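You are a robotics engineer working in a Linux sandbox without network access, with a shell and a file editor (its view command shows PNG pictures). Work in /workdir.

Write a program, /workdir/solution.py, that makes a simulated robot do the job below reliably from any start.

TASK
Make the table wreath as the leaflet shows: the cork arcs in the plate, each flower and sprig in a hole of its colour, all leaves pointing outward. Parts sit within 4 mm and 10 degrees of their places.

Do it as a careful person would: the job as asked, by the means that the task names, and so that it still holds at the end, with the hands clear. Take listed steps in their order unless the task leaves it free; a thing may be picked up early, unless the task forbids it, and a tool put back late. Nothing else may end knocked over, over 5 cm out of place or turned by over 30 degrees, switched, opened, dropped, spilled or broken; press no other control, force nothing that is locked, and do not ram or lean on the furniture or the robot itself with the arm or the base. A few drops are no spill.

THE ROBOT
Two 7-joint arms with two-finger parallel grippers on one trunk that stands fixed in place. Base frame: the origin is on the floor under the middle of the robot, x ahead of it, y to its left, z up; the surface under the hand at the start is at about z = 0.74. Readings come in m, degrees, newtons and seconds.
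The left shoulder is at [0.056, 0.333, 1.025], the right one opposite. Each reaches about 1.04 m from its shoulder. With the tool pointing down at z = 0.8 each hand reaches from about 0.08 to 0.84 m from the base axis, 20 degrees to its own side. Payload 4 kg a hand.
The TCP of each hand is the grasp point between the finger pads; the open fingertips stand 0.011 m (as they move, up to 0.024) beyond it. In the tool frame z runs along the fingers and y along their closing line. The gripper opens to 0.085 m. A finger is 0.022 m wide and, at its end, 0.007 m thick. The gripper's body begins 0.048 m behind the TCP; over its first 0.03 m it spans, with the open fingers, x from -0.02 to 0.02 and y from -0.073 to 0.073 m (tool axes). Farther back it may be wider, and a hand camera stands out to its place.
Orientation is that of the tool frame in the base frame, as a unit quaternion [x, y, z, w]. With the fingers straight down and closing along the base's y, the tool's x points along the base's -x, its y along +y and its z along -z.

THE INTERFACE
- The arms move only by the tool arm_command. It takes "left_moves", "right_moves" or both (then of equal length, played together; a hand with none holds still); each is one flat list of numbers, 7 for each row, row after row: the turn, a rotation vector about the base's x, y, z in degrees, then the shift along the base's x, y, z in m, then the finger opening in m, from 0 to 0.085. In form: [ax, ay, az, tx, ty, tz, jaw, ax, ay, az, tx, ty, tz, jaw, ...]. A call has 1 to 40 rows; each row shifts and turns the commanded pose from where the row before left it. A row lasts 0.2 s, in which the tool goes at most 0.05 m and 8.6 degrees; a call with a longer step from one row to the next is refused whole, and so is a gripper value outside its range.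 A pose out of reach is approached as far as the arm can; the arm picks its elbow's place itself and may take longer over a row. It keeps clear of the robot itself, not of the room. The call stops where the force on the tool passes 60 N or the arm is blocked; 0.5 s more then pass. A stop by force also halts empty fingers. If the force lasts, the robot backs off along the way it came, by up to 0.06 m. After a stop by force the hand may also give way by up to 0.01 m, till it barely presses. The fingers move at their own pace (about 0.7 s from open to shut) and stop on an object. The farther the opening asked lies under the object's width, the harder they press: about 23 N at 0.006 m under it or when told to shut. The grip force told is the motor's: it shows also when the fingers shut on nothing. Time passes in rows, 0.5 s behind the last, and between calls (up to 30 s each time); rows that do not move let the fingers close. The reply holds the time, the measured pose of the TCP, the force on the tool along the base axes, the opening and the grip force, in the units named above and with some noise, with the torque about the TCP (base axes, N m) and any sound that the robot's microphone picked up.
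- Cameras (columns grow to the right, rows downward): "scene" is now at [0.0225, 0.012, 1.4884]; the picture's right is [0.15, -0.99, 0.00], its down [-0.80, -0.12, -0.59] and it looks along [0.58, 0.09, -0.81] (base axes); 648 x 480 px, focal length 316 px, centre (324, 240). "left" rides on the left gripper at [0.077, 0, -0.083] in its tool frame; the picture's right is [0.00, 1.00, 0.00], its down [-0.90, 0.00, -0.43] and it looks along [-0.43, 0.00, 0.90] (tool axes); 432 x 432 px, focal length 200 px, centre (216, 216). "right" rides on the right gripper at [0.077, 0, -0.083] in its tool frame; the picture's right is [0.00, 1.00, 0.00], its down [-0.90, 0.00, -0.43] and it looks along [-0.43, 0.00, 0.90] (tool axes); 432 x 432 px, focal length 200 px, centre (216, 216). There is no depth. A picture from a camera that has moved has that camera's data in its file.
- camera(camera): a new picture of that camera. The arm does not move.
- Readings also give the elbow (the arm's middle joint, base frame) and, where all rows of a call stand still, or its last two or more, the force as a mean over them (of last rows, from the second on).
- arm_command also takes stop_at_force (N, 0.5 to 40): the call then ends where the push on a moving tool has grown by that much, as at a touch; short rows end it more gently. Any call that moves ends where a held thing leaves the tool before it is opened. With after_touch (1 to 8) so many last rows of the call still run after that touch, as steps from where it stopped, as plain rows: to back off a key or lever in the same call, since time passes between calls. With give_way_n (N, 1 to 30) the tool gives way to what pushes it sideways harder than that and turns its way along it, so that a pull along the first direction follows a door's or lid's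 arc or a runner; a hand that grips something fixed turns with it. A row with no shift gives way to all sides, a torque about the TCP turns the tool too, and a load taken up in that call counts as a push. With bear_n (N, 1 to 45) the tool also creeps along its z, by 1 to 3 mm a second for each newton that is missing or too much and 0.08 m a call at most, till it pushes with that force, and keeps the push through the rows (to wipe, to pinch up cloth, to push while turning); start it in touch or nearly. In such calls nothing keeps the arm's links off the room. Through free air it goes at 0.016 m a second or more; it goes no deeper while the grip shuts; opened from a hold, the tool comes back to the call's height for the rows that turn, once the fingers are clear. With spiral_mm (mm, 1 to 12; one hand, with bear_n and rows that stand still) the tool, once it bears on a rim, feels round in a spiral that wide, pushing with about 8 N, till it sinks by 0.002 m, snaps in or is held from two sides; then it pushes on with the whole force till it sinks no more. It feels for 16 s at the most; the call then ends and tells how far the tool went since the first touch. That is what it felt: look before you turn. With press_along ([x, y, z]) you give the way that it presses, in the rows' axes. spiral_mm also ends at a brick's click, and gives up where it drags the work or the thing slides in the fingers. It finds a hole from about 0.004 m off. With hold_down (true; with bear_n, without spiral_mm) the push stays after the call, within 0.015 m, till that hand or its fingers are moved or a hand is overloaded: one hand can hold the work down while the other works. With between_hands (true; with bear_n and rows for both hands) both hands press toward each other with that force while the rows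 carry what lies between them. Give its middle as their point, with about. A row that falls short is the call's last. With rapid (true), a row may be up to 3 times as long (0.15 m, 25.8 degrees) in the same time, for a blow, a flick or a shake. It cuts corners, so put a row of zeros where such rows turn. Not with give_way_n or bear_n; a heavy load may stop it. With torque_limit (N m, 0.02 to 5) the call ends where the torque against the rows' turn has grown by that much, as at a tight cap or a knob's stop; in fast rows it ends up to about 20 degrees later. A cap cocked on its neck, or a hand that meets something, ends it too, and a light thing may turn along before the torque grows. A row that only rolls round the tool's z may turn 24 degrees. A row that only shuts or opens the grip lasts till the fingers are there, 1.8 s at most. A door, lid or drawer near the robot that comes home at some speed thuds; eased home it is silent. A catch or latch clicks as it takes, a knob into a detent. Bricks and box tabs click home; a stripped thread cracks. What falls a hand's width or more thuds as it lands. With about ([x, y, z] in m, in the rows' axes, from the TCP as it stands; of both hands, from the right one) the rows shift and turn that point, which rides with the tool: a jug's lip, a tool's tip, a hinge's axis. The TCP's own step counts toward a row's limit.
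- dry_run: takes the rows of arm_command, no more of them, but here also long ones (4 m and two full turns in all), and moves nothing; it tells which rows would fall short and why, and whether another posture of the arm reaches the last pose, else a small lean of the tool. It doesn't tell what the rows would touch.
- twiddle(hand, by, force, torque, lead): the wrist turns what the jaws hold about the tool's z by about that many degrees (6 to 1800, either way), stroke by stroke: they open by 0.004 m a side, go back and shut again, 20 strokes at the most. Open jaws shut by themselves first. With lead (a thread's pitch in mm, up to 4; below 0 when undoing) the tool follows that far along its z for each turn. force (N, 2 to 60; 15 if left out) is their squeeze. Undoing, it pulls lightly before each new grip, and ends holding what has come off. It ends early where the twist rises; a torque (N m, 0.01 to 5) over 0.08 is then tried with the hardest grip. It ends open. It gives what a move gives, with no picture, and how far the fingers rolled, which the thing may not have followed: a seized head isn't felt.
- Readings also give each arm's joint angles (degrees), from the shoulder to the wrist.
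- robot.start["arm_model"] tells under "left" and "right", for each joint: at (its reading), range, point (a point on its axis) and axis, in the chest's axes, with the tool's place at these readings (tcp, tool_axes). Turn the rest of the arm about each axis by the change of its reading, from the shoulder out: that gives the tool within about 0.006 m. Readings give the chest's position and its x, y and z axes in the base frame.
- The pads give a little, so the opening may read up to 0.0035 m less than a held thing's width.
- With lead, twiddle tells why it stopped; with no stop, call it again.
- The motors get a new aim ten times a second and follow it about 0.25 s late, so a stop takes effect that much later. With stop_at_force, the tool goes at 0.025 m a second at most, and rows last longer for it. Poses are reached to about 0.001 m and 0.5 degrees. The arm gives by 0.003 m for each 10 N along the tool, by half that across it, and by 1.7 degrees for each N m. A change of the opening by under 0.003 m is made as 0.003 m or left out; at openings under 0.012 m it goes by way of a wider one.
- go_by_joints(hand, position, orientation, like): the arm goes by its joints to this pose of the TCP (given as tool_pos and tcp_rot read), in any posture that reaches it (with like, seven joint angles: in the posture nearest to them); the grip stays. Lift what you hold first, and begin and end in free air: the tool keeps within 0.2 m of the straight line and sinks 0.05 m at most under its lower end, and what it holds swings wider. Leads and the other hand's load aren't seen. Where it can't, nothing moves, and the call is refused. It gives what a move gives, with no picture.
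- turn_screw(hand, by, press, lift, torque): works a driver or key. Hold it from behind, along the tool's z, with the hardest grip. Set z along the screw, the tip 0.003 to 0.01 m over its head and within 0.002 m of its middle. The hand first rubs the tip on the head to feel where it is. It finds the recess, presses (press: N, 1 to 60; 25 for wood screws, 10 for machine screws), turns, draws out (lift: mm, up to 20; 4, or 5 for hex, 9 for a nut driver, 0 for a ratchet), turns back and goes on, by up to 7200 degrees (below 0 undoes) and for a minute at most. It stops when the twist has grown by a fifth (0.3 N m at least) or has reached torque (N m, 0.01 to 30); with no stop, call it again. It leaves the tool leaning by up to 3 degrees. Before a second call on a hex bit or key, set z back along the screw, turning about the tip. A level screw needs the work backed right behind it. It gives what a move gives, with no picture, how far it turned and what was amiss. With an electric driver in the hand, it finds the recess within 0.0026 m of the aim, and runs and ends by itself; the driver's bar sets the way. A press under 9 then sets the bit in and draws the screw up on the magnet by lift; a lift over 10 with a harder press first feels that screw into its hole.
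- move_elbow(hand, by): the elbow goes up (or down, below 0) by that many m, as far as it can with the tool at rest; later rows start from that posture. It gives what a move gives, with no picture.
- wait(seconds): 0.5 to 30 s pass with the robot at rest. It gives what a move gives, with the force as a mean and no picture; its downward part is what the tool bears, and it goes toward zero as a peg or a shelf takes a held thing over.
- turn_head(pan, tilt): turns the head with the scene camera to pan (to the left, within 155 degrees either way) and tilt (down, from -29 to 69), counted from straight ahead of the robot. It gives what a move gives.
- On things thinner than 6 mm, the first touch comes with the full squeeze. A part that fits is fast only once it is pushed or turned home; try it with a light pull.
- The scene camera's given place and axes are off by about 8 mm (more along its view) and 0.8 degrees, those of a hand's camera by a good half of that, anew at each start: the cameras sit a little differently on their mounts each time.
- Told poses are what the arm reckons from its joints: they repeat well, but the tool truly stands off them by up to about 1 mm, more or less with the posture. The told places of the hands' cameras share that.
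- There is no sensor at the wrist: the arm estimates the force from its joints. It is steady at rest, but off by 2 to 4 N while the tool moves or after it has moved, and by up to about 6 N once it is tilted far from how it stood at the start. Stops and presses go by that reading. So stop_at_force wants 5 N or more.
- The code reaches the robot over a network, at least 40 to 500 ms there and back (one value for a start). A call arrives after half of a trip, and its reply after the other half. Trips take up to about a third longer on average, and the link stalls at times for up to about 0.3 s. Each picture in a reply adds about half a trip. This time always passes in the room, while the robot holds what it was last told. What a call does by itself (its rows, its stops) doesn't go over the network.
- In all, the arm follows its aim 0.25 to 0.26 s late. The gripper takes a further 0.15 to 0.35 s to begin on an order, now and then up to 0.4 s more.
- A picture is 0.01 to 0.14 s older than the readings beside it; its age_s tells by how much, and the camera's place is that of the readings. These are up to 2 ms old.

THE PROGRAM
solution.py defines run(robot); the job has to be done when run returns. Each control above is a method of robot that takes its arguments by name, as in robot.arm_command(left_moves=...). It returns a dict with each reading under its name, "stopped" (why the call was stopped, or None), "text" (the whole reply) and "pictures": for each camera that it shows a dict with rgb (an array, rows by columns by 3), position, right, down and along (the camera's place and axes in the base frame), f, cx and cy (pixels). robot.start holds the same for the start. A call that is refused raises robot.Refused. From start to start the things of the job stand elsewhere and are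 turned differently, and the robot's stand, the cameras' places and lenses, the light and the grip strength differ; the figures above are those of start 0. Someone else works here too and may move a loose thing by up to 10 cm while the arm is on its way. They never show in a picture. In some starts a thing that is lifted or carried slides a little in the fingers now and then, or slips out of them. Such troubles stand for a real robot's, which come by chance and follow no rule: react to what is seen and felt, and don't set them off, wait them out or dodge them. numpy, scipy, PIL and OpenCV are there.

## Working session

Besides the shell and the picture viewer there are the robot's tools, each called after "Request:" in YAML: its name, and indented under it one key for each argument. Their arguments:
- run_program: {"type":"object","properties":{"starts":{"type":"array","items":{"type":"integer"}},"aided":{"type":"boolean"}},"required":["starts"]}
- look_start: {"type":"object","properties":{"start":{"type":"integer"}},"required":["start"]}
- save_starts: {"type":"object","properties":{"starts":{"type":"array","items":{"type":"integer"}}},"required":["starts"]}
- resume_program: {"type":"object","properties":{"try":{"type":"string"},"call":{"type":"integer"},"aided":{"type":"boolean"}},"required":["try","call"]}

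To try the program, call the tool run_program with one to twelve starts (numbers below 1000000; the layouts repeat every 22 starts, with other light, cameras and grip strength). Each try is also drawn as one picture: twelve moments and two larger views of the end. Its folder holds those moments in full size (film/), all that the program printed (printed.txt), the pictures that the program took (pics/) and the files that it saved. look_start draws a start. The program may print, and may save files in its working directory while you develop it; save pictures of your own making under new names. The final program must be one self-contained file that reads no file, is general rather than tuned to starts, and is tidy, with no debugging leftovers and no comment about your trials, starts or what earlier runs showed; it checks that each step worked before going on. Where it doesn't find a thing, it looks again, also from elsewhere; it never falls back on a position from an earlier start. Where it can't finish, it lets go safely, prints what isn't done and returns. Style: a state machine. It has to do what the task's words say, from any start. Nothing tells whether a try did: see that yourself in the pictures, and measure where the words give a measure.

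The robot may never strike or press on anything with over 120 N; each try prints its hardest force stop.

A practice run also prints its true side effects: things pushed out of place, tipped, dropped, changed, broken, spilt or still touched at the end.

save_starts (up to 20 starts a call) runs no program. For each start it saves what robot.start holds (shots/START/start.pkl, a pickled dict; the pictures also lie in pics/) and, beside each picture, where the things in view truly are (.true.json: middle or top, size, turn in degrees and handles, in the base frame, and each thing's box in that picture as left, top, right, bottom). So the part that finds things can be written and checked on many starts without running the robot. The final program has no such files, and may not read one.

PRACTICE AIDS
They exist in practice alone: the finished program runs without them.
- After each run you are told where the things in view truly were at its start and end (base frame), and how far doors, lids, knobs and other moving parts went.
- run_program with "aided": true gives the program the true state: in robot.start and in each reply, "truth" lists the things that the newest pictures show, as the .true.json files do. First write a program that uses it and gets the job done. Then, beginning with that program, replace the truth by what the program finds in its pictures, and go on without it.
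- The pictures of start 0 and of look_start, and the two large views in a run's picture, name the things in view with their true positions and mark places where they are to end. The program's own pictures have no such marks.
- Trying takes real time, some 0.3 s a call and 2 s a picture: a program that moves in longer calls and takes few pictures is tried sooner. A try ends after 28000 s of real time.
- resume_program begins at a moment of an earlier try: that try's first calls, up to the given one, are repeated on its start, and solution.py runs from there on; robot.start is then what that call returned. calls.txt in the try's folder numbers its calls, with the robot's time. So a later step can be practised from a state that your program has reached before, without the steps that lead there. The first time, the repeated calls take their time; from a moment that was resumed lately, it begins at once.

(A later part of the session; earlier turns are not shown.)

```bash
cd /workdir && sed -n 280,350p solution.py; echo ......; sed -n 600,850p solution.py
```

```text
        return self.sample(self.blocked, points, outside=1) == 0

    def block(self, points):
        """Marks the outline of these points as hidden."""
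        pixels, depth = self.project(points)
        if depth.max() > 5 * MM:
            cv2.fillConvexPoly(self.blocked, cv2.convexHull(np.clip(pixels, -2e4, 2e4).astype(np.int32)), 1)

    def blank(self, balls):
        """Takes the colours of a thing out of the picture, and marks it as hidden."""
        ahead = balls[self.project(balls[:, :3])[1] > 0.02, :3]
        if len(ahead):
            outline = np.zeros_like(self.blocked)
            pixels = self.project(ahead[:, None] + 6 * MM * CORNERS)[0].reshape(-1, 2)
            cv2.fillConvexPoly(outline, cv2.convexHull(np.clip(pixels, -2e4, 2e4).astype(np.int32)), 1)
            self.blocked |= outline
            for score in self.scores.values():
                score[outline > 0] = -9


def sample(image, pixels, outside=0.0):
    """An image's values between its pixels."""
    flat = np.clip(pixels, -1e4, 1e4).astype(np.float32).reshape(-1, 2)
    grid = np.concatenate([flat, np.zeros((256 - len(flat) % 256, 2), np.float32)]).reshape(-1, 256, 2)
    values = cv2.remap(image, grid, None, cv2.INTER_LINEAR, borderValue=(outside,) * 3)
    return values.reshape(-1, *image.shape[2:])[:len(flat)].reshape(pixels.shape[:-1] + image.shape[2:])


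def level_grid(xs, ys, z):
    return np.stack(np.broadcast_arrays(np.asarray(xs)[:, None], np.asarray(ys)[None, :], z), -1)


def white_balance(view):
    """The gains that give the table its known tint, unless the table is too bright to show it."""
    top = level_grid(np.linspace(0.3, 0.7, 60), np.linspace(-0.35, 0.45, 120), TABLE).reshape(-1, 3)
    seen = view.sample(view.rgb, top[view.sees(top)]) + 1
    wood = seen[(seen[:, 1] > np.percentile(seen[:, 1], 35)) & (seen[:, 2] < 0.92 * seen[:, 0])]
    sound = wood[wood[:, 0] < 253]
    return TABLE_TINT / np.median(sound / sound[:, 1:2], 0) if len(sound) > 0.3 * len(wood) else PLAIN_GAINS


def find_edges(view, image, points, outward, reach, step):
    """How far outward from the points the image falls most steeply, and by how much it falls there."""
    offsets = np.arange(-reach, reach + step / 2, step)
    along = points[:, None] + offsets[:, None] * outward[:, None]
    profile = view.sample(image, along)
    fall = cv2.GaussianBlur(profile[:, :-4] - profile[:, 4:], (5, 1), 0)
    rows, peak = np.arange(len(points)), fall[:, 1:-1].argmax(1) + 1
    before, top, after = (fall[rows, peak + k] for k in (-1, 0, 1))
    between = np.clip(0.5 * (after - before) / np.maximum(2 * top - before - after, 1e-6), -1, 1)
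    return offsets[peak + 2] + step * between, top * view.sees(along).all(1)


def fit_circle(offsets, outward, usable, slack, stiffness=0.5):
    """The shift and growth of a circle that explain its edge offsets, and the edges that agree."""
    design = np.column_stack([outward[:, :2], np.ones(len(outward))])
    weight = usable.astype(float)
    for scale in (4, 3, 2, 1.5, 1, 1):
        normal = design.T * weight @ design + np.diag([0.05, 0.05, stiffness])
        fit = np.linalg.solve(normal, design.T @ (weight * offsets))
        miss = np.abs(offsets - design @ fit)
        weight = usable / (1 + (miss / (scale * slack)) ** 2) ** 2
    return np.append(fit[:2], 0), fit[2], usable & (miss < 1.5 * slack)


RING_RADIUS = {"green": 7.9 * MM, "pink": 8.55 * MM, "yellow": 8.3 * MM}
RING_CONTRAST = {"green": (-1.0, 0.8, 0.0), "pink": (0.3, -1.0, 0.9), "yellow": (0.0, 0.8, -1.0)}


def measure_ring(view, colour, guess, axes=np.eye(3)):
    """The middle of the coloured ring round a hole along the z of `axes`, or None where it does not show well."""
......
RACK_TOP, RACK_LENGTH, RACK_PITCH = TABLE + 0.025, 0.27, 0.075
RACK_WIDTHS = {0.050: 0.085, 0.072: 0.120}  # by the distance between the two rows of holes
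Rack = namedtuple("Rack", "pose half holes")


def find_racks(views):
    """The two wooden racks, told by their two rows of four dark holes."""
    dots = []
    for view in views:
        light = view.rgb[..., 0]
        around = cv2.morphologyEx(light, cv2.MORPH_CLOSE, np.ones((11, 11), np.uint8))
        found = blobs(view, light < 0.62 * around, RACK_TOP, 2.5 * MM, 11 * MM)
        rim = found[:, None] + 9 * MM * heading(np.arange(0, 360, 45.0))
        R, G, B = np.moveaxis(view.sample(view.rgb, rim), -1, 0)
        dots.append(found[((R > 1.12 * G) & (R < 1.55 * G) & (B < 0.8 * G) & (B > 0.4 * G)).mean(1) > 0.8])
    dots = np.concatenate(dots)
    racks = []
    for rows, width in RACK_WIDTHS.items() if len(dots) else ():
        holes = level_grid(RACK_PITCH * (np.arange(4) - 1.5), [-rows / 2, rows / 2], 0.0).reshape(-1, 3)
        turned = np.array([holes @ turn(Z, yaw).T for yaw in range(-90, 90, 2)])
        seeds = dots[np.unique(np.round(dots / 0.008), axis=0, return_index=True)[1]]
        guesses = (seeds[:, None, None, None] + turned[:, None] - turned[:, :, None]).reshape(-1, 8, 3)
        gaps, nearest = cKDTree(dots).query(guesses, distance_upper_bound=6 * MM)
        support = np.maximum(1 - (gaps / (6 * MM)) ** 2, 0).sum(1)
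        likely = np.argsort(-support)[:400]
        covered = mosaic(views, [view.scores["green"] > 0 for view in views], guesses[likely])[0]
        best = likely[(support[likely] + 0.6 * (np.minimum(2 * covered, 1) * np.isinf(gaps[likely])).sum(1)).argmax()]
        hit = np.isfinite(gaps[best])
        if hit.sum() >= 4:
            T = fit_flat_pose(holes[hit], dots[nearest[best, hit]])
            racks.append(Rack(T, np.array([RACK_LENGTH, width]) / 2, apply(T, holes)))
    return racks

# ---------------------------------------------------------------- the robot

LIGHT_GRIP = 10.5  # N


class Hand:
    """One arm with its gripper and camera.  Its poses are the true ones, as far as the calibration knows them."""

    def __init__(self, rig, name, chest):
        self.rig, self.name, self.side = rig, name, SIDE[name]
        self.arm = Arm(rig.readings["arm_model"][name], chest)
        self.joint_offsets, self.base_offset = np.zeros(7), np.zeros(3)
        self.jaw = self.opening
        self.aim = self.tool
        self.load = np.zeros((0, 4))

    @property
    def other(self):
        return self.rig.hands[OTHER[self.name]]

    @property
    def joints(self):
        return np.array(self.rig.readings[self.name + "_joint angles"])

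    @property
    def opening(self):
        return self.rig.readings[self.name + "_opening"]

    @property
    def force(self):
        return self.rig.readings[self.name + "_grasp_force"]

    @property
    def tool(self):
        readings = self.rig.readings
        told = pose(readings[self.name + "_tool_pos"], Rotation.from_quat(readings[self.name + "_tcp_rot"]).as_matrix())
        return self.error(self.joints) @ told

    @property
    def boxes(self):
        return gripper_boxes(min(self.opening, OPEN))

    def height(self, T):
        """How far the lowest point of the gripper and its load is over the table, with the tool at T."""
        load = moved_balls(T, self.load)
        return min([headroom(T, self.boxes), *(load[:, 2] - load[:, 3] - TABLE)])

    def error(self, q):
        """What takes a told pose to the true one in the posture q."""
        told, true = self.arm.forward([q, q + self.joint_offsets])[0]
        return shifted(true, self.base_offset) @ inverse(told)

    def rows(self, waypoints, step):
        rows, last = [], self.aim
        for T in waypoints:
            shift, spin = difference(last, T)
            count = int(max(1, np.ceil(length(shift) / step), np.ceil(length(spin) / 8)))
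            rows += [[*(spin / count), *(shift / count), self.jaw]] * count
            last = T
        return rows

    def play(self, rows, **options):
        for first in range(0, len(rows), 40):
            moves = [float(number) for row in rows[first:first + 40] for number in row]
            self.rig.readings = self.rig.robot.arm_command(**{self.name + "_moves": moves}, **options)
            if self.rig.readings["stopped"]:
                return False
        return True

    def line(self, *waypoints, step=0.035, **options):
        """Goes straight through the waypoints; tells whether it came to the last one."""
        free = self.play(self.rows(waypoints, step), **options)
        shift, spin = difference(self.tool, waypoints[-1])
        arrived = free and length(shift) < 4 * MM and length(spin) < 3
        self.aim = waypoints[-1] if arrived else self.tool
        return arrived

    def settle(self, T, within=0.4 * MM):
        """Goes to T and takes out what the arm misses it by."""
        arrived = self.line(T)
        for _ in range(3):
            shift, spin = difference(self.tool, T)
            if not arrived or (length(shift) < within and length(spin) < 0.6):
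                break
            self.play([[*(0.7 * spin), *(0.7 * shift), self.jaw]])
        return arrived

    def grip(self, opening):
        self.jaw = float(np.clip(opening, 0, OPEN))
        self.play([[0, 0, 0, 0, 0, 0, self.jaw]] * 3)

    def squeeze(self, width):
        """Shuts the fingers step by step on something frail of about that width, till they hold it lightly."""
        if self.jaw > width:
            self.grip(width - 2 * MM)
        while self.force < LIGHT_GRIP and self.jaw > width - 0.012:
            self.grip(self.jaw - max((LIGHT_GRIP + 2 - self.force) / 4.5, 1.0) * MM)

    def swing(self, q):
        """Goes to the posture q by the joints, or where that is refused by rows along the same way."""
        T = self.arm.forward(q)[0][0]
        try:
            self.rig.readings = self.rig.robot.go_by_joints(
                hand=self.name, position=T[:3, 3].tolist(), like=[float(angle) for angle in q],
                orientation=Rotation.from_matrix(T[:3, :3]).as_quat().tolist())
            self.aim = self.error(q) @ T
            if self.rig.readings["stopped"] or length(difference(self.tool, self.aim)[0]) > 4 * MM:
                self.aim = self.tool
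        except self.rig.robot.Refused:
            way = np.linspace(self.joints, q, 2 + int(np.abs(q - self.joints).max() / 7))[1:]
            self.line(*self.arm.forward(way)[0])
        shift, spin = difference(self.tool, T)
        if length(shift) > 0.01 or length(spin) > 5:
            raise Setback(f"the {self.name} arm found no way")


Sighting = namedtuple("Sighting", "camera joints told f centre rings")  # a ring is its arc, its hole and its pixel


class Rig:
    """The two hands and the three cameras."""

    def __init__(self, robot):
        self.robot, self.readings = robot, robot.start
        chest = pose(robot.start["chest position"], np.array(robot.start["chest axes"]).T)
        self.hands = {name: Hand(self, name, chest) for name in HANDS}
        self.mounts = {camera: np.eye(4) for camera in ("scene",) + HANDS}
        self.gains = {camera: np.ones(3) for camera in self.mounts}
        for camera, picture in robot.start["pictures"].items():
            self.gains[camera] = white_balance(self.view_of(camera, picture))
        self.sightings, self.sighted_arcs = [], []

    def look(self, camera):
        return self.view_of(camera, self.robot.camera(camera=camera)["pictures"][camera])

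    def view_of(self, camera, picture):
        view = View(camera, picture, self.gains[camera])
        if camera in HANDS:
            view.joints = self.hands[camera].joints
            self.place(view)
        for hand in self.hands.values():
            corners = apply(hand.tool, box_corners(hand.boxes))
            for box in corners[:FINGER_AND_PALM_BOXES] if hand.name == camera else corners:
                view.block(box)
        return view

    def place(self, view):
        view.pose = self.hands[view.camera].error(view.joints) @ view.told @ self.mounts[view.camera]

    def calibrate(self, views, z):
        """Adds the arcs that these views show at the height z to the sightings, and fits the hands to all of them."""
        first = len(self.sighted_arcs)
        for view in views:
            rings = []
            for arc in find_arcs(view, z):
                known = [k for k in range(first, len(self.sighted_arcs)) if same_arc(arc, self.sighted_arcs[k])]
                if not known:
                    known = [len(self.sighted_arcs)]
                    self.sighted_arcs.append(arc)
                rings += [(known[0], k, *view.project(ring)[0]) for k, ring in measure_rings(view, arc).items()]
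            if rings:
                rings = np.array(rings)
                self.sightings.append(Sighting(view.camera, view.joints, view.told, view.f, view.centre, rings))
        if self.sightings:
            self.adjust()
        for view in views:
            self.place(view)

    def adjust(self):
        """Bundle adjustment of the camera mounts, the joints' offsets and the sighted arcs."""
        views = self.sightings
        rings = np.concatenate([view.rings for view in views])
        in_view = np.concatenate([[k] * len(view.rings) for k, view in enumerate(views)])
        on_arc, holes = rings[:, 0].astype(int), HOLES[rings[:, 1].astype(int)]
        by_hand = np.array([HANDS.index(view.camera) for view in views])
        told, arcs = np.array([view.told for view in views]), np.array(self.sighted_arcs)
        chains = [self.hands[view.camera].arm.forward(view.joints) for view in views]
        pivots, axes = (np.concatenate([chain[k] for chain in chains]) for k in (1, 2))
        levers = np.cross(axes, told[:, None, :3, 3] - pivots)
        lenses = np.array([[view.f, *view.centre] for view in views])[in_view]
        hand_spread = np.array([4 * MM] * 3 + [0.008] * 3 + [0.002] * 7 + [0.6 * MM] * 3)
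        spread = np.concatenate([hand_spread, hand_spread, np.full(3 * len(views), 0.2 * MM),
                                 np.tile([0.02, 0.02, 0.1], len(arcs))])

        def parts(x):
            hands, slack, moves = np.split(x * spread, [32, 32 + 3 * len(views)])
            return hands.reshape(2, 16), slack.reshape(-1, 3), moves.reshape(-1, 3)

        def residuals(x):
            hands, slack, moves = parts(x)
            own = hands[by_hand]
            sway = Rotation.from_rotvec((own[:, 6:13, None] * axes).sum(1)).as_matrix()
            R = sway @ told[:, :3, :3] @ Rotation.from_rotvec(own[:, 3:6]).as_matrix()
            eyes = (told[:, :3, 3] + (told[:, :3, :3] @ own[:, :3, None])[..., 0]
                    + (own[:, 6:13, None] * levers).sum(1) + own[:, 13:] + slack)
            turned = Rotation.from_rotvec(moves[:, 2:] * Z).as_matrix() @ arcs[:, :3, :3]
            places = (turned[on_arc] @ holes[..., None])[..., 0] + (arcs[:, :3, 3] + moves * (X + Y))[on_arc]
            local = ((places - eyes[in_view])[:, None] @ R[in_view])[:, 0]
            miss = (lenses[:, 1:] + lenses[:, :1] * local[:, :2] / local[:, 2:] - rings[:, 2:]) / 0.15
            softened = miss / (1 + (miss ** 2).sum(1, keepdims=True) / 4) ** 0.35
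            return np.concatenate([softened.ravel(), x])

        fit = least_squares(residuals, np.zeros(len(spread)), method="lm", max_nfev=60 * len(spread))
        hands, _, moves = parts(fit.x)
        self.sighted_arcs = [pose(arc[:3, 3] + move * (X + Y), turn(Z, np.degrees(move[2])) @ arc[:3, :3])
                             for arc, move in zip(arcs, moves)]
        for name, own in zip(HANDS, hands):
            hand = self.hands[name]
            self.mounts[name] = pose(own[:3], Rotation.from_rotvec(own[3:6]).as_matrix())
            hand.joint_offsets, hand.base_offset = np.degrees(own[6:13]), own[13:]
            hand.aim = hand.tool

# ---------------------------------------------------------------- sprigs, roses and buttercups

def circle_of_balls(count, radius, z, size, phase=0.0):
    return [(*(radius * heading(phase + 360.0 * k / count))[:2], z, size) for k in range(count)]
```

```bash
cd /workdir && sed -n 1848,2130p solution.py
```

```text
            gives.append(pose(middle - axes @ apply(spun, held.kind.middle), axes))
        postures, strains = giver.arm.solve(gives)
        easy = unit([0.3, -taker.side, -1])
        pairs = [(0.6 * strains[g] + costs[k], g, k, gives[g] @ spun @ grasps[k].tool)
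                 for g in np.flatnonzero(np.isfinite(strains)) for k in takes
                 if self.pilot.room(giver, gives[g], self.bench.leaflet) >= 0]
        pairs = sorted(pairs, key=lambda pair: pair[0] + (angle_between(pair[3][:3, 2], easy) / 35) ** 2)[:250]
        pairs = [pair for pair in pairs if headroom(pair[3], sweep(grasps[pair[2]])) > FLIGHT
                 and clearance(pair[3], sweep(grasps[pair[2]]), self.bench.leaflet) > 0.015]
        if pairs:
            waits, strains = taker.arm.solve([drawn_back(pair[3], 0.075) for pair in pairs])
            strains = np.maximum(strains, taker.arm.refine(np.array([pair[3] for pair in pairs]), waits, False)[1])
            totals = 0.6 * strains + [pair[0] for pair in pairs]
            if np.isfinite(totals.min()):
                _, g, k, target = pairs[totals.argmin()]
                return postures[g], spun, Move(taker, grasps[k], target, waits[totals.argmin()])
        raise Setback("no way to hand the part over")

# ---------------------------------------------------------------- the job

# Where each hand looks in a survey: x, y outward from the plate, and the view's azimuth (outward) and elevation.
SURVEY = ((0.70, 0.12, 0, 60), (0.76, 0.36, 30, 58), (0.56, 0.45, 60, 66), (0.52, 0.24, 110, 66),
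          (0.36, 0.38, 150, 72), (0.48, 0.26, 200, 66), (0.34, 0.08, 240, 72))
# How each hand looks at the wreath: azimuth, elevation and distance.
MEASURING_VIEWS = ((220, 68, 0.26), (140, 76, 0.17), (60, 66, 0.24), (-30, 56, 0.18), (-90, 28, 0.24))
REVIEWING_VIEWS = ((60, 68, 0.24), (150, 72, 0.24), (230, 68, 0.24))
# Where an arc is aimed, try by try, in its own frame: outward it has more room between the dividers.
ARC_AIMS = MM * np.array([(1.0, 0, 0), (1.3, 1.7, 0), (1.3, -1.7, 0), (2.3, 0, 0), (-0.4, 0, 0)])
STEM_AIMS = np.array([0 * X, *(1.4 * MM * heading(np.arange(0, 720, 144.0)))])
MOST_TRIES = 8  # with one hold on a thing
MOST_SEARCHES = 5  # in vain, for one thing
MOST_SETBACKS = 60


class Job:
    """The state machine.  Each state is a method that does one step, checks it and returns the next state."""

    def __init__(self, robot):
        self.rig, self.bench = Rig(robot), Bench()
        self.pilot = Pilot(self.bench)
        self.planner = Planner(self.rig, self.bench, self.pilot)
        self.hands = list(self.rig.hands.values())
        self.held, self.slot, self.kind, self.hole, self.own_view = None, None, None, None, None
        self.surveys, self.setbacks, self.tries_with_held = 0, 0, 0
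        self.survey_due, self.wreath_measured = True, False
        self.reviewed, self.adjustments, self.awry = set(), Counter(), []
        self.trouble_spots, self.searches = [], Counter()

    def run(self):
        state = self.choose
        while state:
            try:
                state = state()
            except (Setback, self.rig.robot.Refused, ValueError, IndexError, cv2.error) as setback:
                print(f"{state.__name__}: {setback}")
                self.setbacks += 1
                state = None if state == self.finish else self.recover if self.setbacks < MOST_SETBACKS else self.finish
        self.report()

    # ---- helpers

    def take_turn(self, hand):
        self.pilot.rest(hand.other)
        return hand

    def hold(self, held):
        self.held = held
        for hand in self.hands:
            hand.load = np.zeros((0, 4))
        if held:
            held.hand.load = moved_balls(held.pose, held.kind.balls if held.kind else arc_balls())

    @staticmethod
    def grips(hand, grasp):
        """Whether the hand holds a thing by that grasp; a light grip that has slackened is made good first."""
        if grasp.light and hand.force < 0.7 * LIGHT_GRIP:
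            hand.squeeze(grasp.width)
        return hand.force > 4 and 0.35 * grasp.width < hand.opening < grasp.width + 5 * MM

    def check_hold(self):
        if not self.grips(self.held.hand, self.held.grasp):
            raise Setback("the thing has left the fingers")

    def search_for(self, name):
        self.searches[name] += 1
        self.survey_due = True
        raise Setback(f"no loose {name} is known")

    def troubles_at(self, place):
        return sum(length((place - spot)[:2]) < 0.035 for spot in self.trouble_spots)

    def least_gap(self, place):
        """The room that the fingers must have there: less each time that taking a thing has failed."""
        return MM * (0.5 - 1.5 * min(self.troubles_at(place) - 1, 4))

    def wait_over(self, move):
        self.take_turn(move.hand).grip(move.grasp.wide)
        try:
            self.pilot.travel(move.hand, move.posture)
        except Setback:
            self.planner.failed.append(move)
            raise
        return self.pilot.look(move.hand)

    def close_on(self, move, target):
        """Brings the open fingers round a thing and shuts them; draws back where that goes wrong."""
        hand, grasp = move.hand, move.grasp
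        if hand.line(drawn_back(target, 0.035), step=0.025) and hand.line(target, step=5 * MM, stop_at_force=9):
            hand.settle(target, 0.6 * MM)
            if grasp.light:
                hand.squeeze(grasp.width)
            else:
                hand.grip(0)
            if self.grips(hand, grasp):
                return
            hand.grip(max(grasp.wide, hand.opening + 6 * MM))
        self.planner.failed.append(move)
        self.pilot.rise(hand, 0.035)
        raise Setback(f"the fingers did not get round the {grasp.family}")

    def let_go(self, spare=8 * MM, back=0.03):
        hand = self.held.hand
        hand.grip(hand.opening + spare)
        self.hold(None)
        self.pilot.rise(hand, back)

    @staticmethod
    def press_down(hand, target, beyond):
        """Lowers the hand gently to the target and a little beyond; tells how far over it something bore it."""
        hand.line(shifted(target, -beyond * Z), step=1.5 * MM, stop_at_force=6)
        return hand.tool[2, 3] - target[2, 3]

    def views_of_wreath(self, hands, angles):
        views = []
        for hand in hands:
            self.take_turn(hand)
            views += [self.pilot.look_along(hand, self.bench.plate[:3, 3], distance, elevation, hand.side * azimuth)
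                      for azimuth, elevation, distance in angles]
        for view in views:
            view.blank(self.bench.leaflet)
        return views

    def spot_from_afar(self):
        """Roughly where the plate is, by the head's camera, which looks round if need be."""
        pan, tilt = self.rig.readings["head pan, tilt"]
        for aside in (0, 25, -25):
            if aside:
                self.rig.readings = self.rig.robot.turn_head(pan=pan + aside, tilt=tilt)
            view = self.rig.look("scene")
            plate = spot_plate([view])
            if plate is not None:
                return view, plate
        raise Setback("no plate in sight")

    def find_plate_again(self, hand):
        """Locates the plate afresh with a free hand, after it has not been where it was."""
        self.take_turn(hand)
        self.pilot.rest(hand)
        plate = self.spot_from_afar()[1]
        self.bench.locate_plate(self.pilot.look_round(hand, plate, 0.25, 70, 3))

    # ---- states

    def choose(self):
        """Picks the next step in the leaflet's order."""
        bench = self.bench
        if self.survey_due:
            return self.survey
        if len(bench.seated_arcs) < 4:
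            return self.fetch_arc if self.searches["arc"] <= MOST_SEARCHES else self.finish
        if not self.wreath_measured:
            return self.measure_wreath
        for kind in KINDS:
            self.kind = kind
            if bench.free_holes(kind) and self.searches[kind.name] <= MOST_SEARCHES:
                return self.fetch_part
            if kind not in self.reviewed and kind is not ROSE:
                return self.review
        return self.finish

    def survey(self):
        """Looks over the whole table, each time from somewhat other places."""
        bench, pilot = self.bench, self.pilot
        for hand in self.hands:
            pilot.rest(hand)
        scene, plate = self.spot_from_afar()
        if not self.surveys and (leaflet := find_leaflet([scene], plate)) is not None:
            bench.leaflet = leaflet_balls(leaflet)
        shift = 0.04 * heading(137.5 * self.surveys) * min(self.surveys, 1)
        self.surveys += 1
        views = []
        for hand in self.hands:
            self.take_turn(hand)
            views += [pilot.look_along(hand, shift + (x, plate[1] + hand.side * y, TABLE), 0.35, elevation,
                                       hand.side * azimuth) for x, y, azimuth, elevation in SURVEY]
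        if len({sighting.camera for sighting in self.rig.sightings}) < len(HANDS):
            self.rig.calibrate(views, TABLE + ARC_HEIGHT)
        if (leaflet := find_leaflet(views, plate)) is not None:
            bench.leaflet = leaflet_balls(leaflet)
        for view in views:
            view.blank(bench.leaflet)
        bench.racks = find_racks(views) or bench.racks
        bench.locate_plate(views)
        bench.locate_arcs(views)
        bench.draw_relief()
        bench.locate_parts(views, np.array([np.mean(SEARCH_X), bench.plate[1, 3], TABLE]), (0.4, 0.59))
        bench.find_leads(views)
        self.survey_due = False
        return self.choose

    def fetch_arc(self):
        bench, planner = self.bench, self.planner
        if not bench.loose_arcs:
            self.search_for("arc")
        far_first = sorted(range(4), key=lambda slot: -apply(bench.slot(slot), ARC_MIDDLE)[0])
        slots = [slot for slot in far_first[:2 if len(bench.seated_arcs) < 2 else 4] if slot not in bench.seated_arcs]
        topmost = max(bench.loose_arcs, key=lambda arc: apply(arc, ARC_MIDDLE)[2])
        arc, self.slot, move = planner.arc_move([topmost] if aloft(topmost) else bench.loose_arcs, slots,
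                                                MM * (0.5 - min(self.setbacks, 5)))
        hand = self.take_turn(move.hand)
        views = self.pilot.look_round(hand, apply(arc, ARC_MIDDLE), 0.18, 62, 3)
        closer = fit_loose_arc(views, arc) if aloft(arc) else None
        if not aloft(arc):
            for view in views:
                view.block(apply(bench.plate, PLATE_RADIUS * heading(np.arange(0, 360, 15.0))))
            self.rig.calibrate(views, TABLE + ARC_HEIGHT)
        seen = refit_arc([self.wait_over(move)], arc if closer is None else closer)
        bench.loose_arcs = [other for other in bench.loose_arcs if other is not arc]
        if seen is None or not same_arc(seen, arc, 6 * MM):
            self.survey_due = True
            raise Setback("the arc is not where it was")
        self.survey_due = True
        self.close_on(move, seen @ move.grasp.tool)
        self.survey_due, self.tries_with_held = False, 0
        self.hold(Held(hand, None, move.grasp, inverse(hand.tool) @ seen))
        self.searches["arc"] = 0
        bench.draw_relief()
        self.pilot.rise(hand)
        self.check_hold()
        return self.seat_arc

    def look_at_held_arc(self):
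        """Fits the held arc anew; gives the picture, with the arc marked as hiding what is behind it."""
        held, tool = self.held, self.held.hand.tool
        self.check_hold()
        view = self.pilot.look(held.hand)
        arc = fit_held_arc(view, tool @ held.pose, tool)
        if arc is None:
            raise Setback("the held arc's rings don't show")
        self.hold(held._replace(pose=inverse(tool) @ arc))
        for piece in apply(arc, ARC_PIECES):
            view.block(piece)
        return view

    def seat_arc(self):
        """Measures the held arc and the plate in one picture, and lowers the arc into its quarter."""
        bench, hand, before = self.bench, self.take_turn(self.held.hand), self.bench.plate
        aside = min(self.tries_with_held, 1) * (0.03 * heading(137.5 * self.tries_with_held) + 0.02 * Z)
        hovers = [bench.slot(self.slot) @ pose(aside + (x, 0, 0.076)) for x in (-0.07, -0.05, -0.09)]
        self.pilot.go(hand, np.array(hovers) @ inverse(self.held.pose), np.array([0, 3, 3]))
        view = self.look_at_held_arc()
        try:
            bench.locate_plate([view])
        except Setback:
            self.find_plate_again(hand.other)
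            raise
        if length(difference(before, bench.plate)[0]) > 0.01:
            raise Setback("the plate was not where it had been")
        hand.line(shifted(bench.slot(self.slot) @ inverse(self.held.pose), 0.05 * Z))
        for aim in ARC_AIMS:
            target = bench.slot(self.slot) @ pose(aim) @ inverse(self.held.pose)
            if not hand.line(shifted(target, 0.012 * Z), step=5 * MM, stop_at_force=9):
                self.tries_with_held = MOST_TRIES
                raise Setback("the way down into the quarter is not free")
            hand.settle(shifted(target, 0.012 * Z))
            over = self.press_down(hand, target, 2 * MM)
            if over < 2 * MM:
                self.let_go()
                return self.check_arc
            hand.line(shifted(target, 0.016 * Z))
            self.look_at_held_arc()
        raise Setback("the arc does not go into its place")
```

```bash
cd /workdir && sed -n 2130,2425p solution.py
```

```text
    def check_arc(self):
        bench, slot = self.bench, self.bench.slot(self.slot)
        hand = min(self.hands, key=lambda one: length(one.tool[:3, 3] - slot[:3, 3]))
        hand.grip(OPEN)
        self.survey_due = True
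        arc = refit_arc([self.pilot.look(hand)], slot)
        if arc is None or not bench.sits_in(arc, self.slot):
            raise Setback("the arc does not sit in its place")
        self.survey_due = False
        bench.seated_arcs[self.slot] = arc
        bench.draw_relief()
        return self.choose

    def measure_wreath(self):
        """Measures the holes with both hands, which also ties the hands' calibrations together."""
        bench = self.bench
        views = self.views_of_wreath(self.hands, MEASURING_VIEWS)
        self.rig.calibrate(views, CORK_TOP)
        bench.locate_plate(views)
        arcs = {slot: refit_arc(views, arc) for slot, arc in bench.seated_arcs.items()}
        bench.seated_arcs = {slot: arc for slot, arc in arcs.items() if arc is not None}
        if len(bench.seated_arcs) < 4:
            self.survey_due = True
            raise Setback("an arc is not in its place")
        bench.draw_relief()
        self.wreath_measured = True
        return self.choose

    def fetch_part(self):
        bench, kind = self.bench, self.kind
        known = [part for part in bench.loose_parts if part.kind is kind]
        if not known:
            known = [lead for lead in bench.leads if lead.kind is kind][:1]
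            bench.leads = [lead for lead in bench.leads if not any(lead is other for other in known)]
        if not known:
            self.search_for(kind.name)
        wanted = min(known, key=lambda part: self.troubles_at(part.middle) + length(part.middle - bench.plate[:3, 3]))
        looks = 2 + min(self.troubles_at(wanted.middle), 1)
        self.trouble_spots.append(wanted.middle)
        hand = self.take_turn(self.planner.hand_for(wanted.middle))
        views = self.pilot.look_round(hand, wanted.centre, 0.16, 55, looks)
        bench.locate_parts(views, wanted.middle, (0.05, 0.05))
        near = [part for part in bench.loose_parts if part.kind is kind and length(part.middle - wanted.middle) < 0.05]
        if not near:
            raise Setback(f"the {kind.name} is not where it was")
        part = min(near, key=lambda part: length(part.middle - wanted.middle))
        move = self.planner.part_move(part, self.least_gap(wanted.middle))
        last = Silhouette(self.wait_over(move), kind, part.middle)
        seen = Fitter([last] + silhouettes_of(views, kind, part.middle), bench).refine(part.pose)
        fit = Fitter([last], bench).judge(seen)
        if fit.seen < max(0.3, fit.missed) or length(Part(kind, seen).balls - part.balls).max() > 7 * MM:
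            raise Setback(f"the {kind.name} does not lie as it seemed to")
        self.close_on(move, seen @ move.grasp.tool)
        bench.loose_parts = [other for other in bench.loose_parts if other is not part]
        self.hold(Held(move.hand, kind, move.grasp, inverse(move.hand.tool) @ seen))
        self.tries_with_held = self.searches[kind.name] = 0
        self.pilot.rise(move.hand)
        self.check_hold()
        self.trouble_spots = [spot for spot in self.trouble_spots if length(spot - wanted.middle) > 0.02]
        return self.carry

    def carry(self):
        """Decides what to do with the thing in the hand."""
        self.check_hold()
        self.tries_with_held += 1 if self.held.kind else 2
        if self.tries_with_held > MOST_TRIES:
            return self.put_down
        if not self.held.kind:
            return self.seat_arc
        return self.inspect if self.planner.planting(self.held) else self.hand_over

    def refit_held(self, sights):
        """Fits the held part anew to views, out of which the other parts are taken first."""
        held = self.held
        for view, _ in sights:
            for part in [*self.bench.loose_parts, *self.bench.planted.values()]:
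                if part.kind.leafy or part.kind is held.kind:
                    view.blank(part.balls)
        self.hold(held._replace(pose=fit_held_part(sights, held.kind, held.pose, held.grasp)))

    def hand_over(self):
        giver, kind = self.take_turn(self.held.hand), self.held.kind
        posture, spun, move = self.planner.handover(self.held)
        self.hold(self.held._replace(pose=spun))
        taker = move.hand
        self.pilot.travel(giver, posture)
        self.check_hold()
        taker.grip(move.grasp.wide)
        self.pilot.travel(taker, move.posture)
        self.refit_held([(self.rig.look(hand.name), giver.tool) for hand in (taker, giver)])
        if length(moved_balls(spun, kind.balls) - giver.load).max() > 7 * MM:
            return self.carry
        part = giver.tool @ self.held.pose
        self.close_on(move, part @ move.grasp.tool)
        giver.grip(giver.opening + 0.011)
        self.hold(Held(taker, kind, move.grasp, inverse(taker.tool) @ part))
        giver.line(drawn_back(giver.aim, 0.04), drawn_back(giver.aim, 0.1), step=0.02)
        return self.carry

    def inspect(self):
        """Has the other hand look at the stem from three sides, to know how the part sits in the fingers."""
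        held, station = self.held, self.planner.station + 0.04 * Z
        hand, watcher = held.hand, held.hand.other
        seat = self.planner.planting(held)[1]
        yaws = np.arange(-180, 180, 15)
        stands = [pose(station - held.kind.middle, turn(Z, yaw) @ seat[:3, :3]) @ inverse(held.pose) for yaw in yaws]
        if length(hand.tool[:3, 3] - station) > 0.1:
            self.take_turn(hand)
            if self.tries_with_held > 2:
                self.pilot.go(hand, stands, np.abs(np.abs(yaws) - 180) / 60)
        self.pilot.aim_camera(watcher, station - 0.02 * Z, 0.18 + 0.02 * (self.tries_with_held % 3 == 0), 0,
                              lambda azimuth: abs(wrap(azimuth + watcher.side * 95)) / 15)
        sights, taken = [], []
        for liked in (180, 90, 0):
            crowding = sum(np.maximum(90 - np.abs(wrap(yaws - yaw)), 0) / 5 for yaw in taken)
            taken.append(yaws[self.pilot.go(hand, stands, np.abs(np.abs(yaws) - liked) / 60 + crowding)])
            sights.append((self.rig.look(watcher.name), hand.tool))
        self.check_hold()
        self.own_view = self.rig.look(hand.name)
        self.refit_held(sights + [(self.own_view, hand.tool)])
        return self.plant if self.planner.planting(self.held) else self.carry

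    def slide_since(self, earlier, view):
        part = Part(self.held.kind, self.held.hand.tool @ self.held.pose)
        for other in self.bench.planted.values():
            view.blank(other.balls[length(other.balls[:, :3] - view.eye) < length(part.middle - view.eye) - 0.02])
        return picture_shift(earlier, view, part)

    def plant(self):
        bench, held, hand = self.bench, self.held, self.take_turn(self.held.hand)
        hole, seat = self.planner.planting(held)
        target = seat @ inverse(held.pose)
        hover = shifted(target, (HOVER + HOLE_DEPTH) * Z)
        self.pilot.go(hand, [hover])
        self.check_hold()
        view = self.rig.look(hand.name)
        if self.slide_since(self.own_view, view) > 1.0 * MM:
            raise Setback(f"the {held.kind.name} has slid in the fingers")
        offset = bench.hole_offset(view, hole)
        if offset is None:
            backward = -0.045 * heading(bearing(hover[:3, 0]) + np.array([0, -35, 35]))
            self.pilot.go(hand, [shifted(hover, back + 0.01 * Z) for back in backward], np.array([0, 3, 3]))
            offset = bench.hole_offset(self.rig.look(hand.name), hole)
            self.pilot.go(hand, [hover])
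        if offset is None or length(offset) > 3.5 * MM:
            before = bench.mouth(hole)
            self.find_plate_again(hand.other)
            offset = bench.mouth(hole) - before
            if length(offset) > 2 * MM:
                raise Setback("the plate was not where it had been")
            self.pilot.go(self.take_turn(hand), [hover])
        else:
            bench.shift_arc(hole[0], offset)
        for aim in STEM_AIMS:
            seated = shifted(target, offset + aim)
            hand.settle(shifted(seated, (HOLE_DEPTH + 4 * MM) * Z))
            over = self.press_down(hand, seated, 1.5 * MM)
            slide = self.slide_since(view, self.rig.look(hand.name))
            self.check_hold()
            if over < 12 * MM or slide > 1.0 * MM:
                break
            hand.line(shifted(seated, (HOLE_DEPTH + 5 * MM) * Z))
        if over > 12 * MM or slide > 3.5 * MM:
            raise Setback(f"the {held.kind.name} did not go into its hole")
        self.let_go()
        bench.planted[hole] = Part(held.kind, bench.seat(hole))
        self.hole = hole
        if over > 1.5 * MM:
            self.tamp(hand, hole)
        return self.check_planted

    def tamp(self, hand, hole):
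        """Presses a part home with the shut fingers."""
        top = self.bench.mouth(hole) + (self.bench.planted[hole].kind.height - HOLE_DEPTH + tip_reach(0)) * Z
        targets = [pose(top, turn(Z, yaw) @ DOWN) for yaw in range(0, 360, 30)]
        hand.grip(0)
        target = targets[self.pilot.go(hand, [shifted(T, 0.03 * Z) for T in targets])]
        hand.line(shifted(target, 0.016 * Z))
        self.press_down(hand, target, 3 * MM)
        self.pilot.rise(hand)

    def examine(self, views, hole):
        """The part in the hole as the views show it, or None where it is not there."""
        bench, kind = self.bench, self.bench.planted[hole].kind
        seat = bench.seat(hole)
        silhouettes = silhouettes_of(views, kind, apply(seat, kind.middle))
        if not silhouettes:
            return None
        guesses = [seat @ pose(axes=turn(Z, yaw)) for yaw in range(0, 360, 10 if kind.leafy else 360)]
        fit = Fitter(silhouettes, bench).best(guesses, 1)
        part = Part(kind, fit.pose)
        off = part.middle - apply(seat, kind.middle)
        if len(silhouettes) == 1:
            off = np.cross(off, unit(silhouettes[0].view.eye - part.middle))
        return part if fit.seen > 0.35 and fit.missed < 0.25 and length(off[:2]) < 7 * MM and off[2] < 0.014 else None

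    def check_planted(self):
        hole, mouth = self.hole, self.bench.mouth(self.hole)
        hand = min(self.hands, key=lambda one: length(one.tool[:3, 3] - mouth))
        hand.grip(OPEN)
        if not (self.examine([self.pilot.look(hand)], hole)
                or self.examine(self.pilot.look_round(hand, mouth, 0.17, 62), hole)):
            self.survey_due = True
            raise Setback(f"the {self.bench.planted.pop(hole).kind.name} does not stand in its hole")
        return self.choose

    def review(self):
        """Looks at all that is planted, and lists what is missing, stands proud or is turned."""
        bench = self.bench
        views = self.views_of_wreath(self.hands, REVIEWING_VIEWS)
        bench.locate_plate(views)
        self.awry = []
        for hole in list(bench.planted):
            part = self.examine(views, hole)
            if part:
                bench.planted[hole] = part
                if bench.stands_proud(hole) or bench.twist(hole) > (4.5 if self.kind is SPRIG else 6.5):
                    self.awry.append(hole)
            else:
                self.survey_due = True
                del bench.planted[hole]
        if any(self.adjustments[hole] < 2 for hole in self.awry):
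            return self.adjust
        if not self.survey_due:
            self.reviewed.add(self.kind)
        return self.choose

    def adjust(self):
        """Presses home each part that stands proud, and turns each sprig whose leaf is off."""
        bench = self.bench
        for hole in [hole for hole in self.awry if self.adjustments[hole] < 2]:
            self.adjustments[hole] += 1
            if bench.stands_proud(hole):
                self.tamp(self.take_turn(self.planner.hand_for(bench.mouth(hole))), hole)
                continue
            move = self.planner.adjusting_move(hole)
            self.wait_over(move)
            self.close_on(move, move.target)
            mouth, spin = bench.mouth(hole), bearing(bench.seat(hole)[:3, 0]) - bearing(bench.planted[hole].pose[:3, 0])
            move.hand.settle(flat_pose(mouth, spin) @ pose(-mouth) @ move.target)
            move.hand.grip(move.hand.opening + 8 * MM)
            self.pilot.rise(move.hand, 0.03)
            bench.planted[hole] = Part(SPRIG, bench.seat(hole))
        return self.choose

    def put_down(self):
        """Lays the held thing on the freest spot of the table beside the plate."""
        bench, hand = self.bench, self.take_turn(self.held.hand)
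        spots = [bench.plate[:3, 3] + (dx, side * dy, TABLE - CORK_TOP)
                 for dx in (0, 0.05, 0.1) for dy in (0.18, 0.2) for side in (-1, 1)]
        targets, costs = [], []
        for spot, yaw in itertools.product(spots, range(0, 360, 45)):
            T = pose(spot, turn(Z, yaw) @ DOWN @ turn(Y, 0 if self.held.kind else -self.held.grasp.lean))
            load = moved_balls(T, hand.load)
            gaps = cKDTree(bench.obstacles(spot)[:, :2]).query(load[:, :2])[0] - load[:, 3]
            targets.append(shifted(T, (FLIGHT + 5 * MM - hand.height(T)) * Z))
            costs.append(200 * max(0.03 - gaps.min(), 0))
        self.pilot.go(hand, targets, np.array(costs))
        self.press_down(hand, shifted(hand.tool, -(FLIGHT + 4 * MM) * Z), 0.0)
        self.let_go(0.014)
        self.survey_due = True
        return self.choose

    def recover(self):
        """Gets the hands clear after a setback, and goes on with what is still held."""
        if self.held and not self.grips(self.held.hand, self.held.grasp):
            self.held.hand.grip(self.held.grasp.wide)
            self.hold(None)
            self.survey_due = True
        for hand in self.hands:
            self.pilot.rise(hand)
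        return self.carry if self.held else self.choose

    def finish(self):
        if self.held:
            self.put_down()
        for hand in self.hands:
            self.pilot.rise(hand)
            self.pilot.rest(hand)

    def report(self):
        bench = self.bench
        missing = {"arc": 4 - len(bench.seated_arcs)}
        for kind in KINDS:
            missing[kind.name] = 4 * HOLE_COLOURS.count(kind.hole) - sum(p.kind is kind for p in bench.planted.values())
        undone = [f"{count} {name}(s) not in place" for name, count in missing.items() if count]
        undone += [f"{len(self.awry)} part(s) awry"] if self.awry else []
        print("Not done: " + ", ".join(undone) if undone else "The wreath is made.")


def run(robot):
    Job(robot).run()
```

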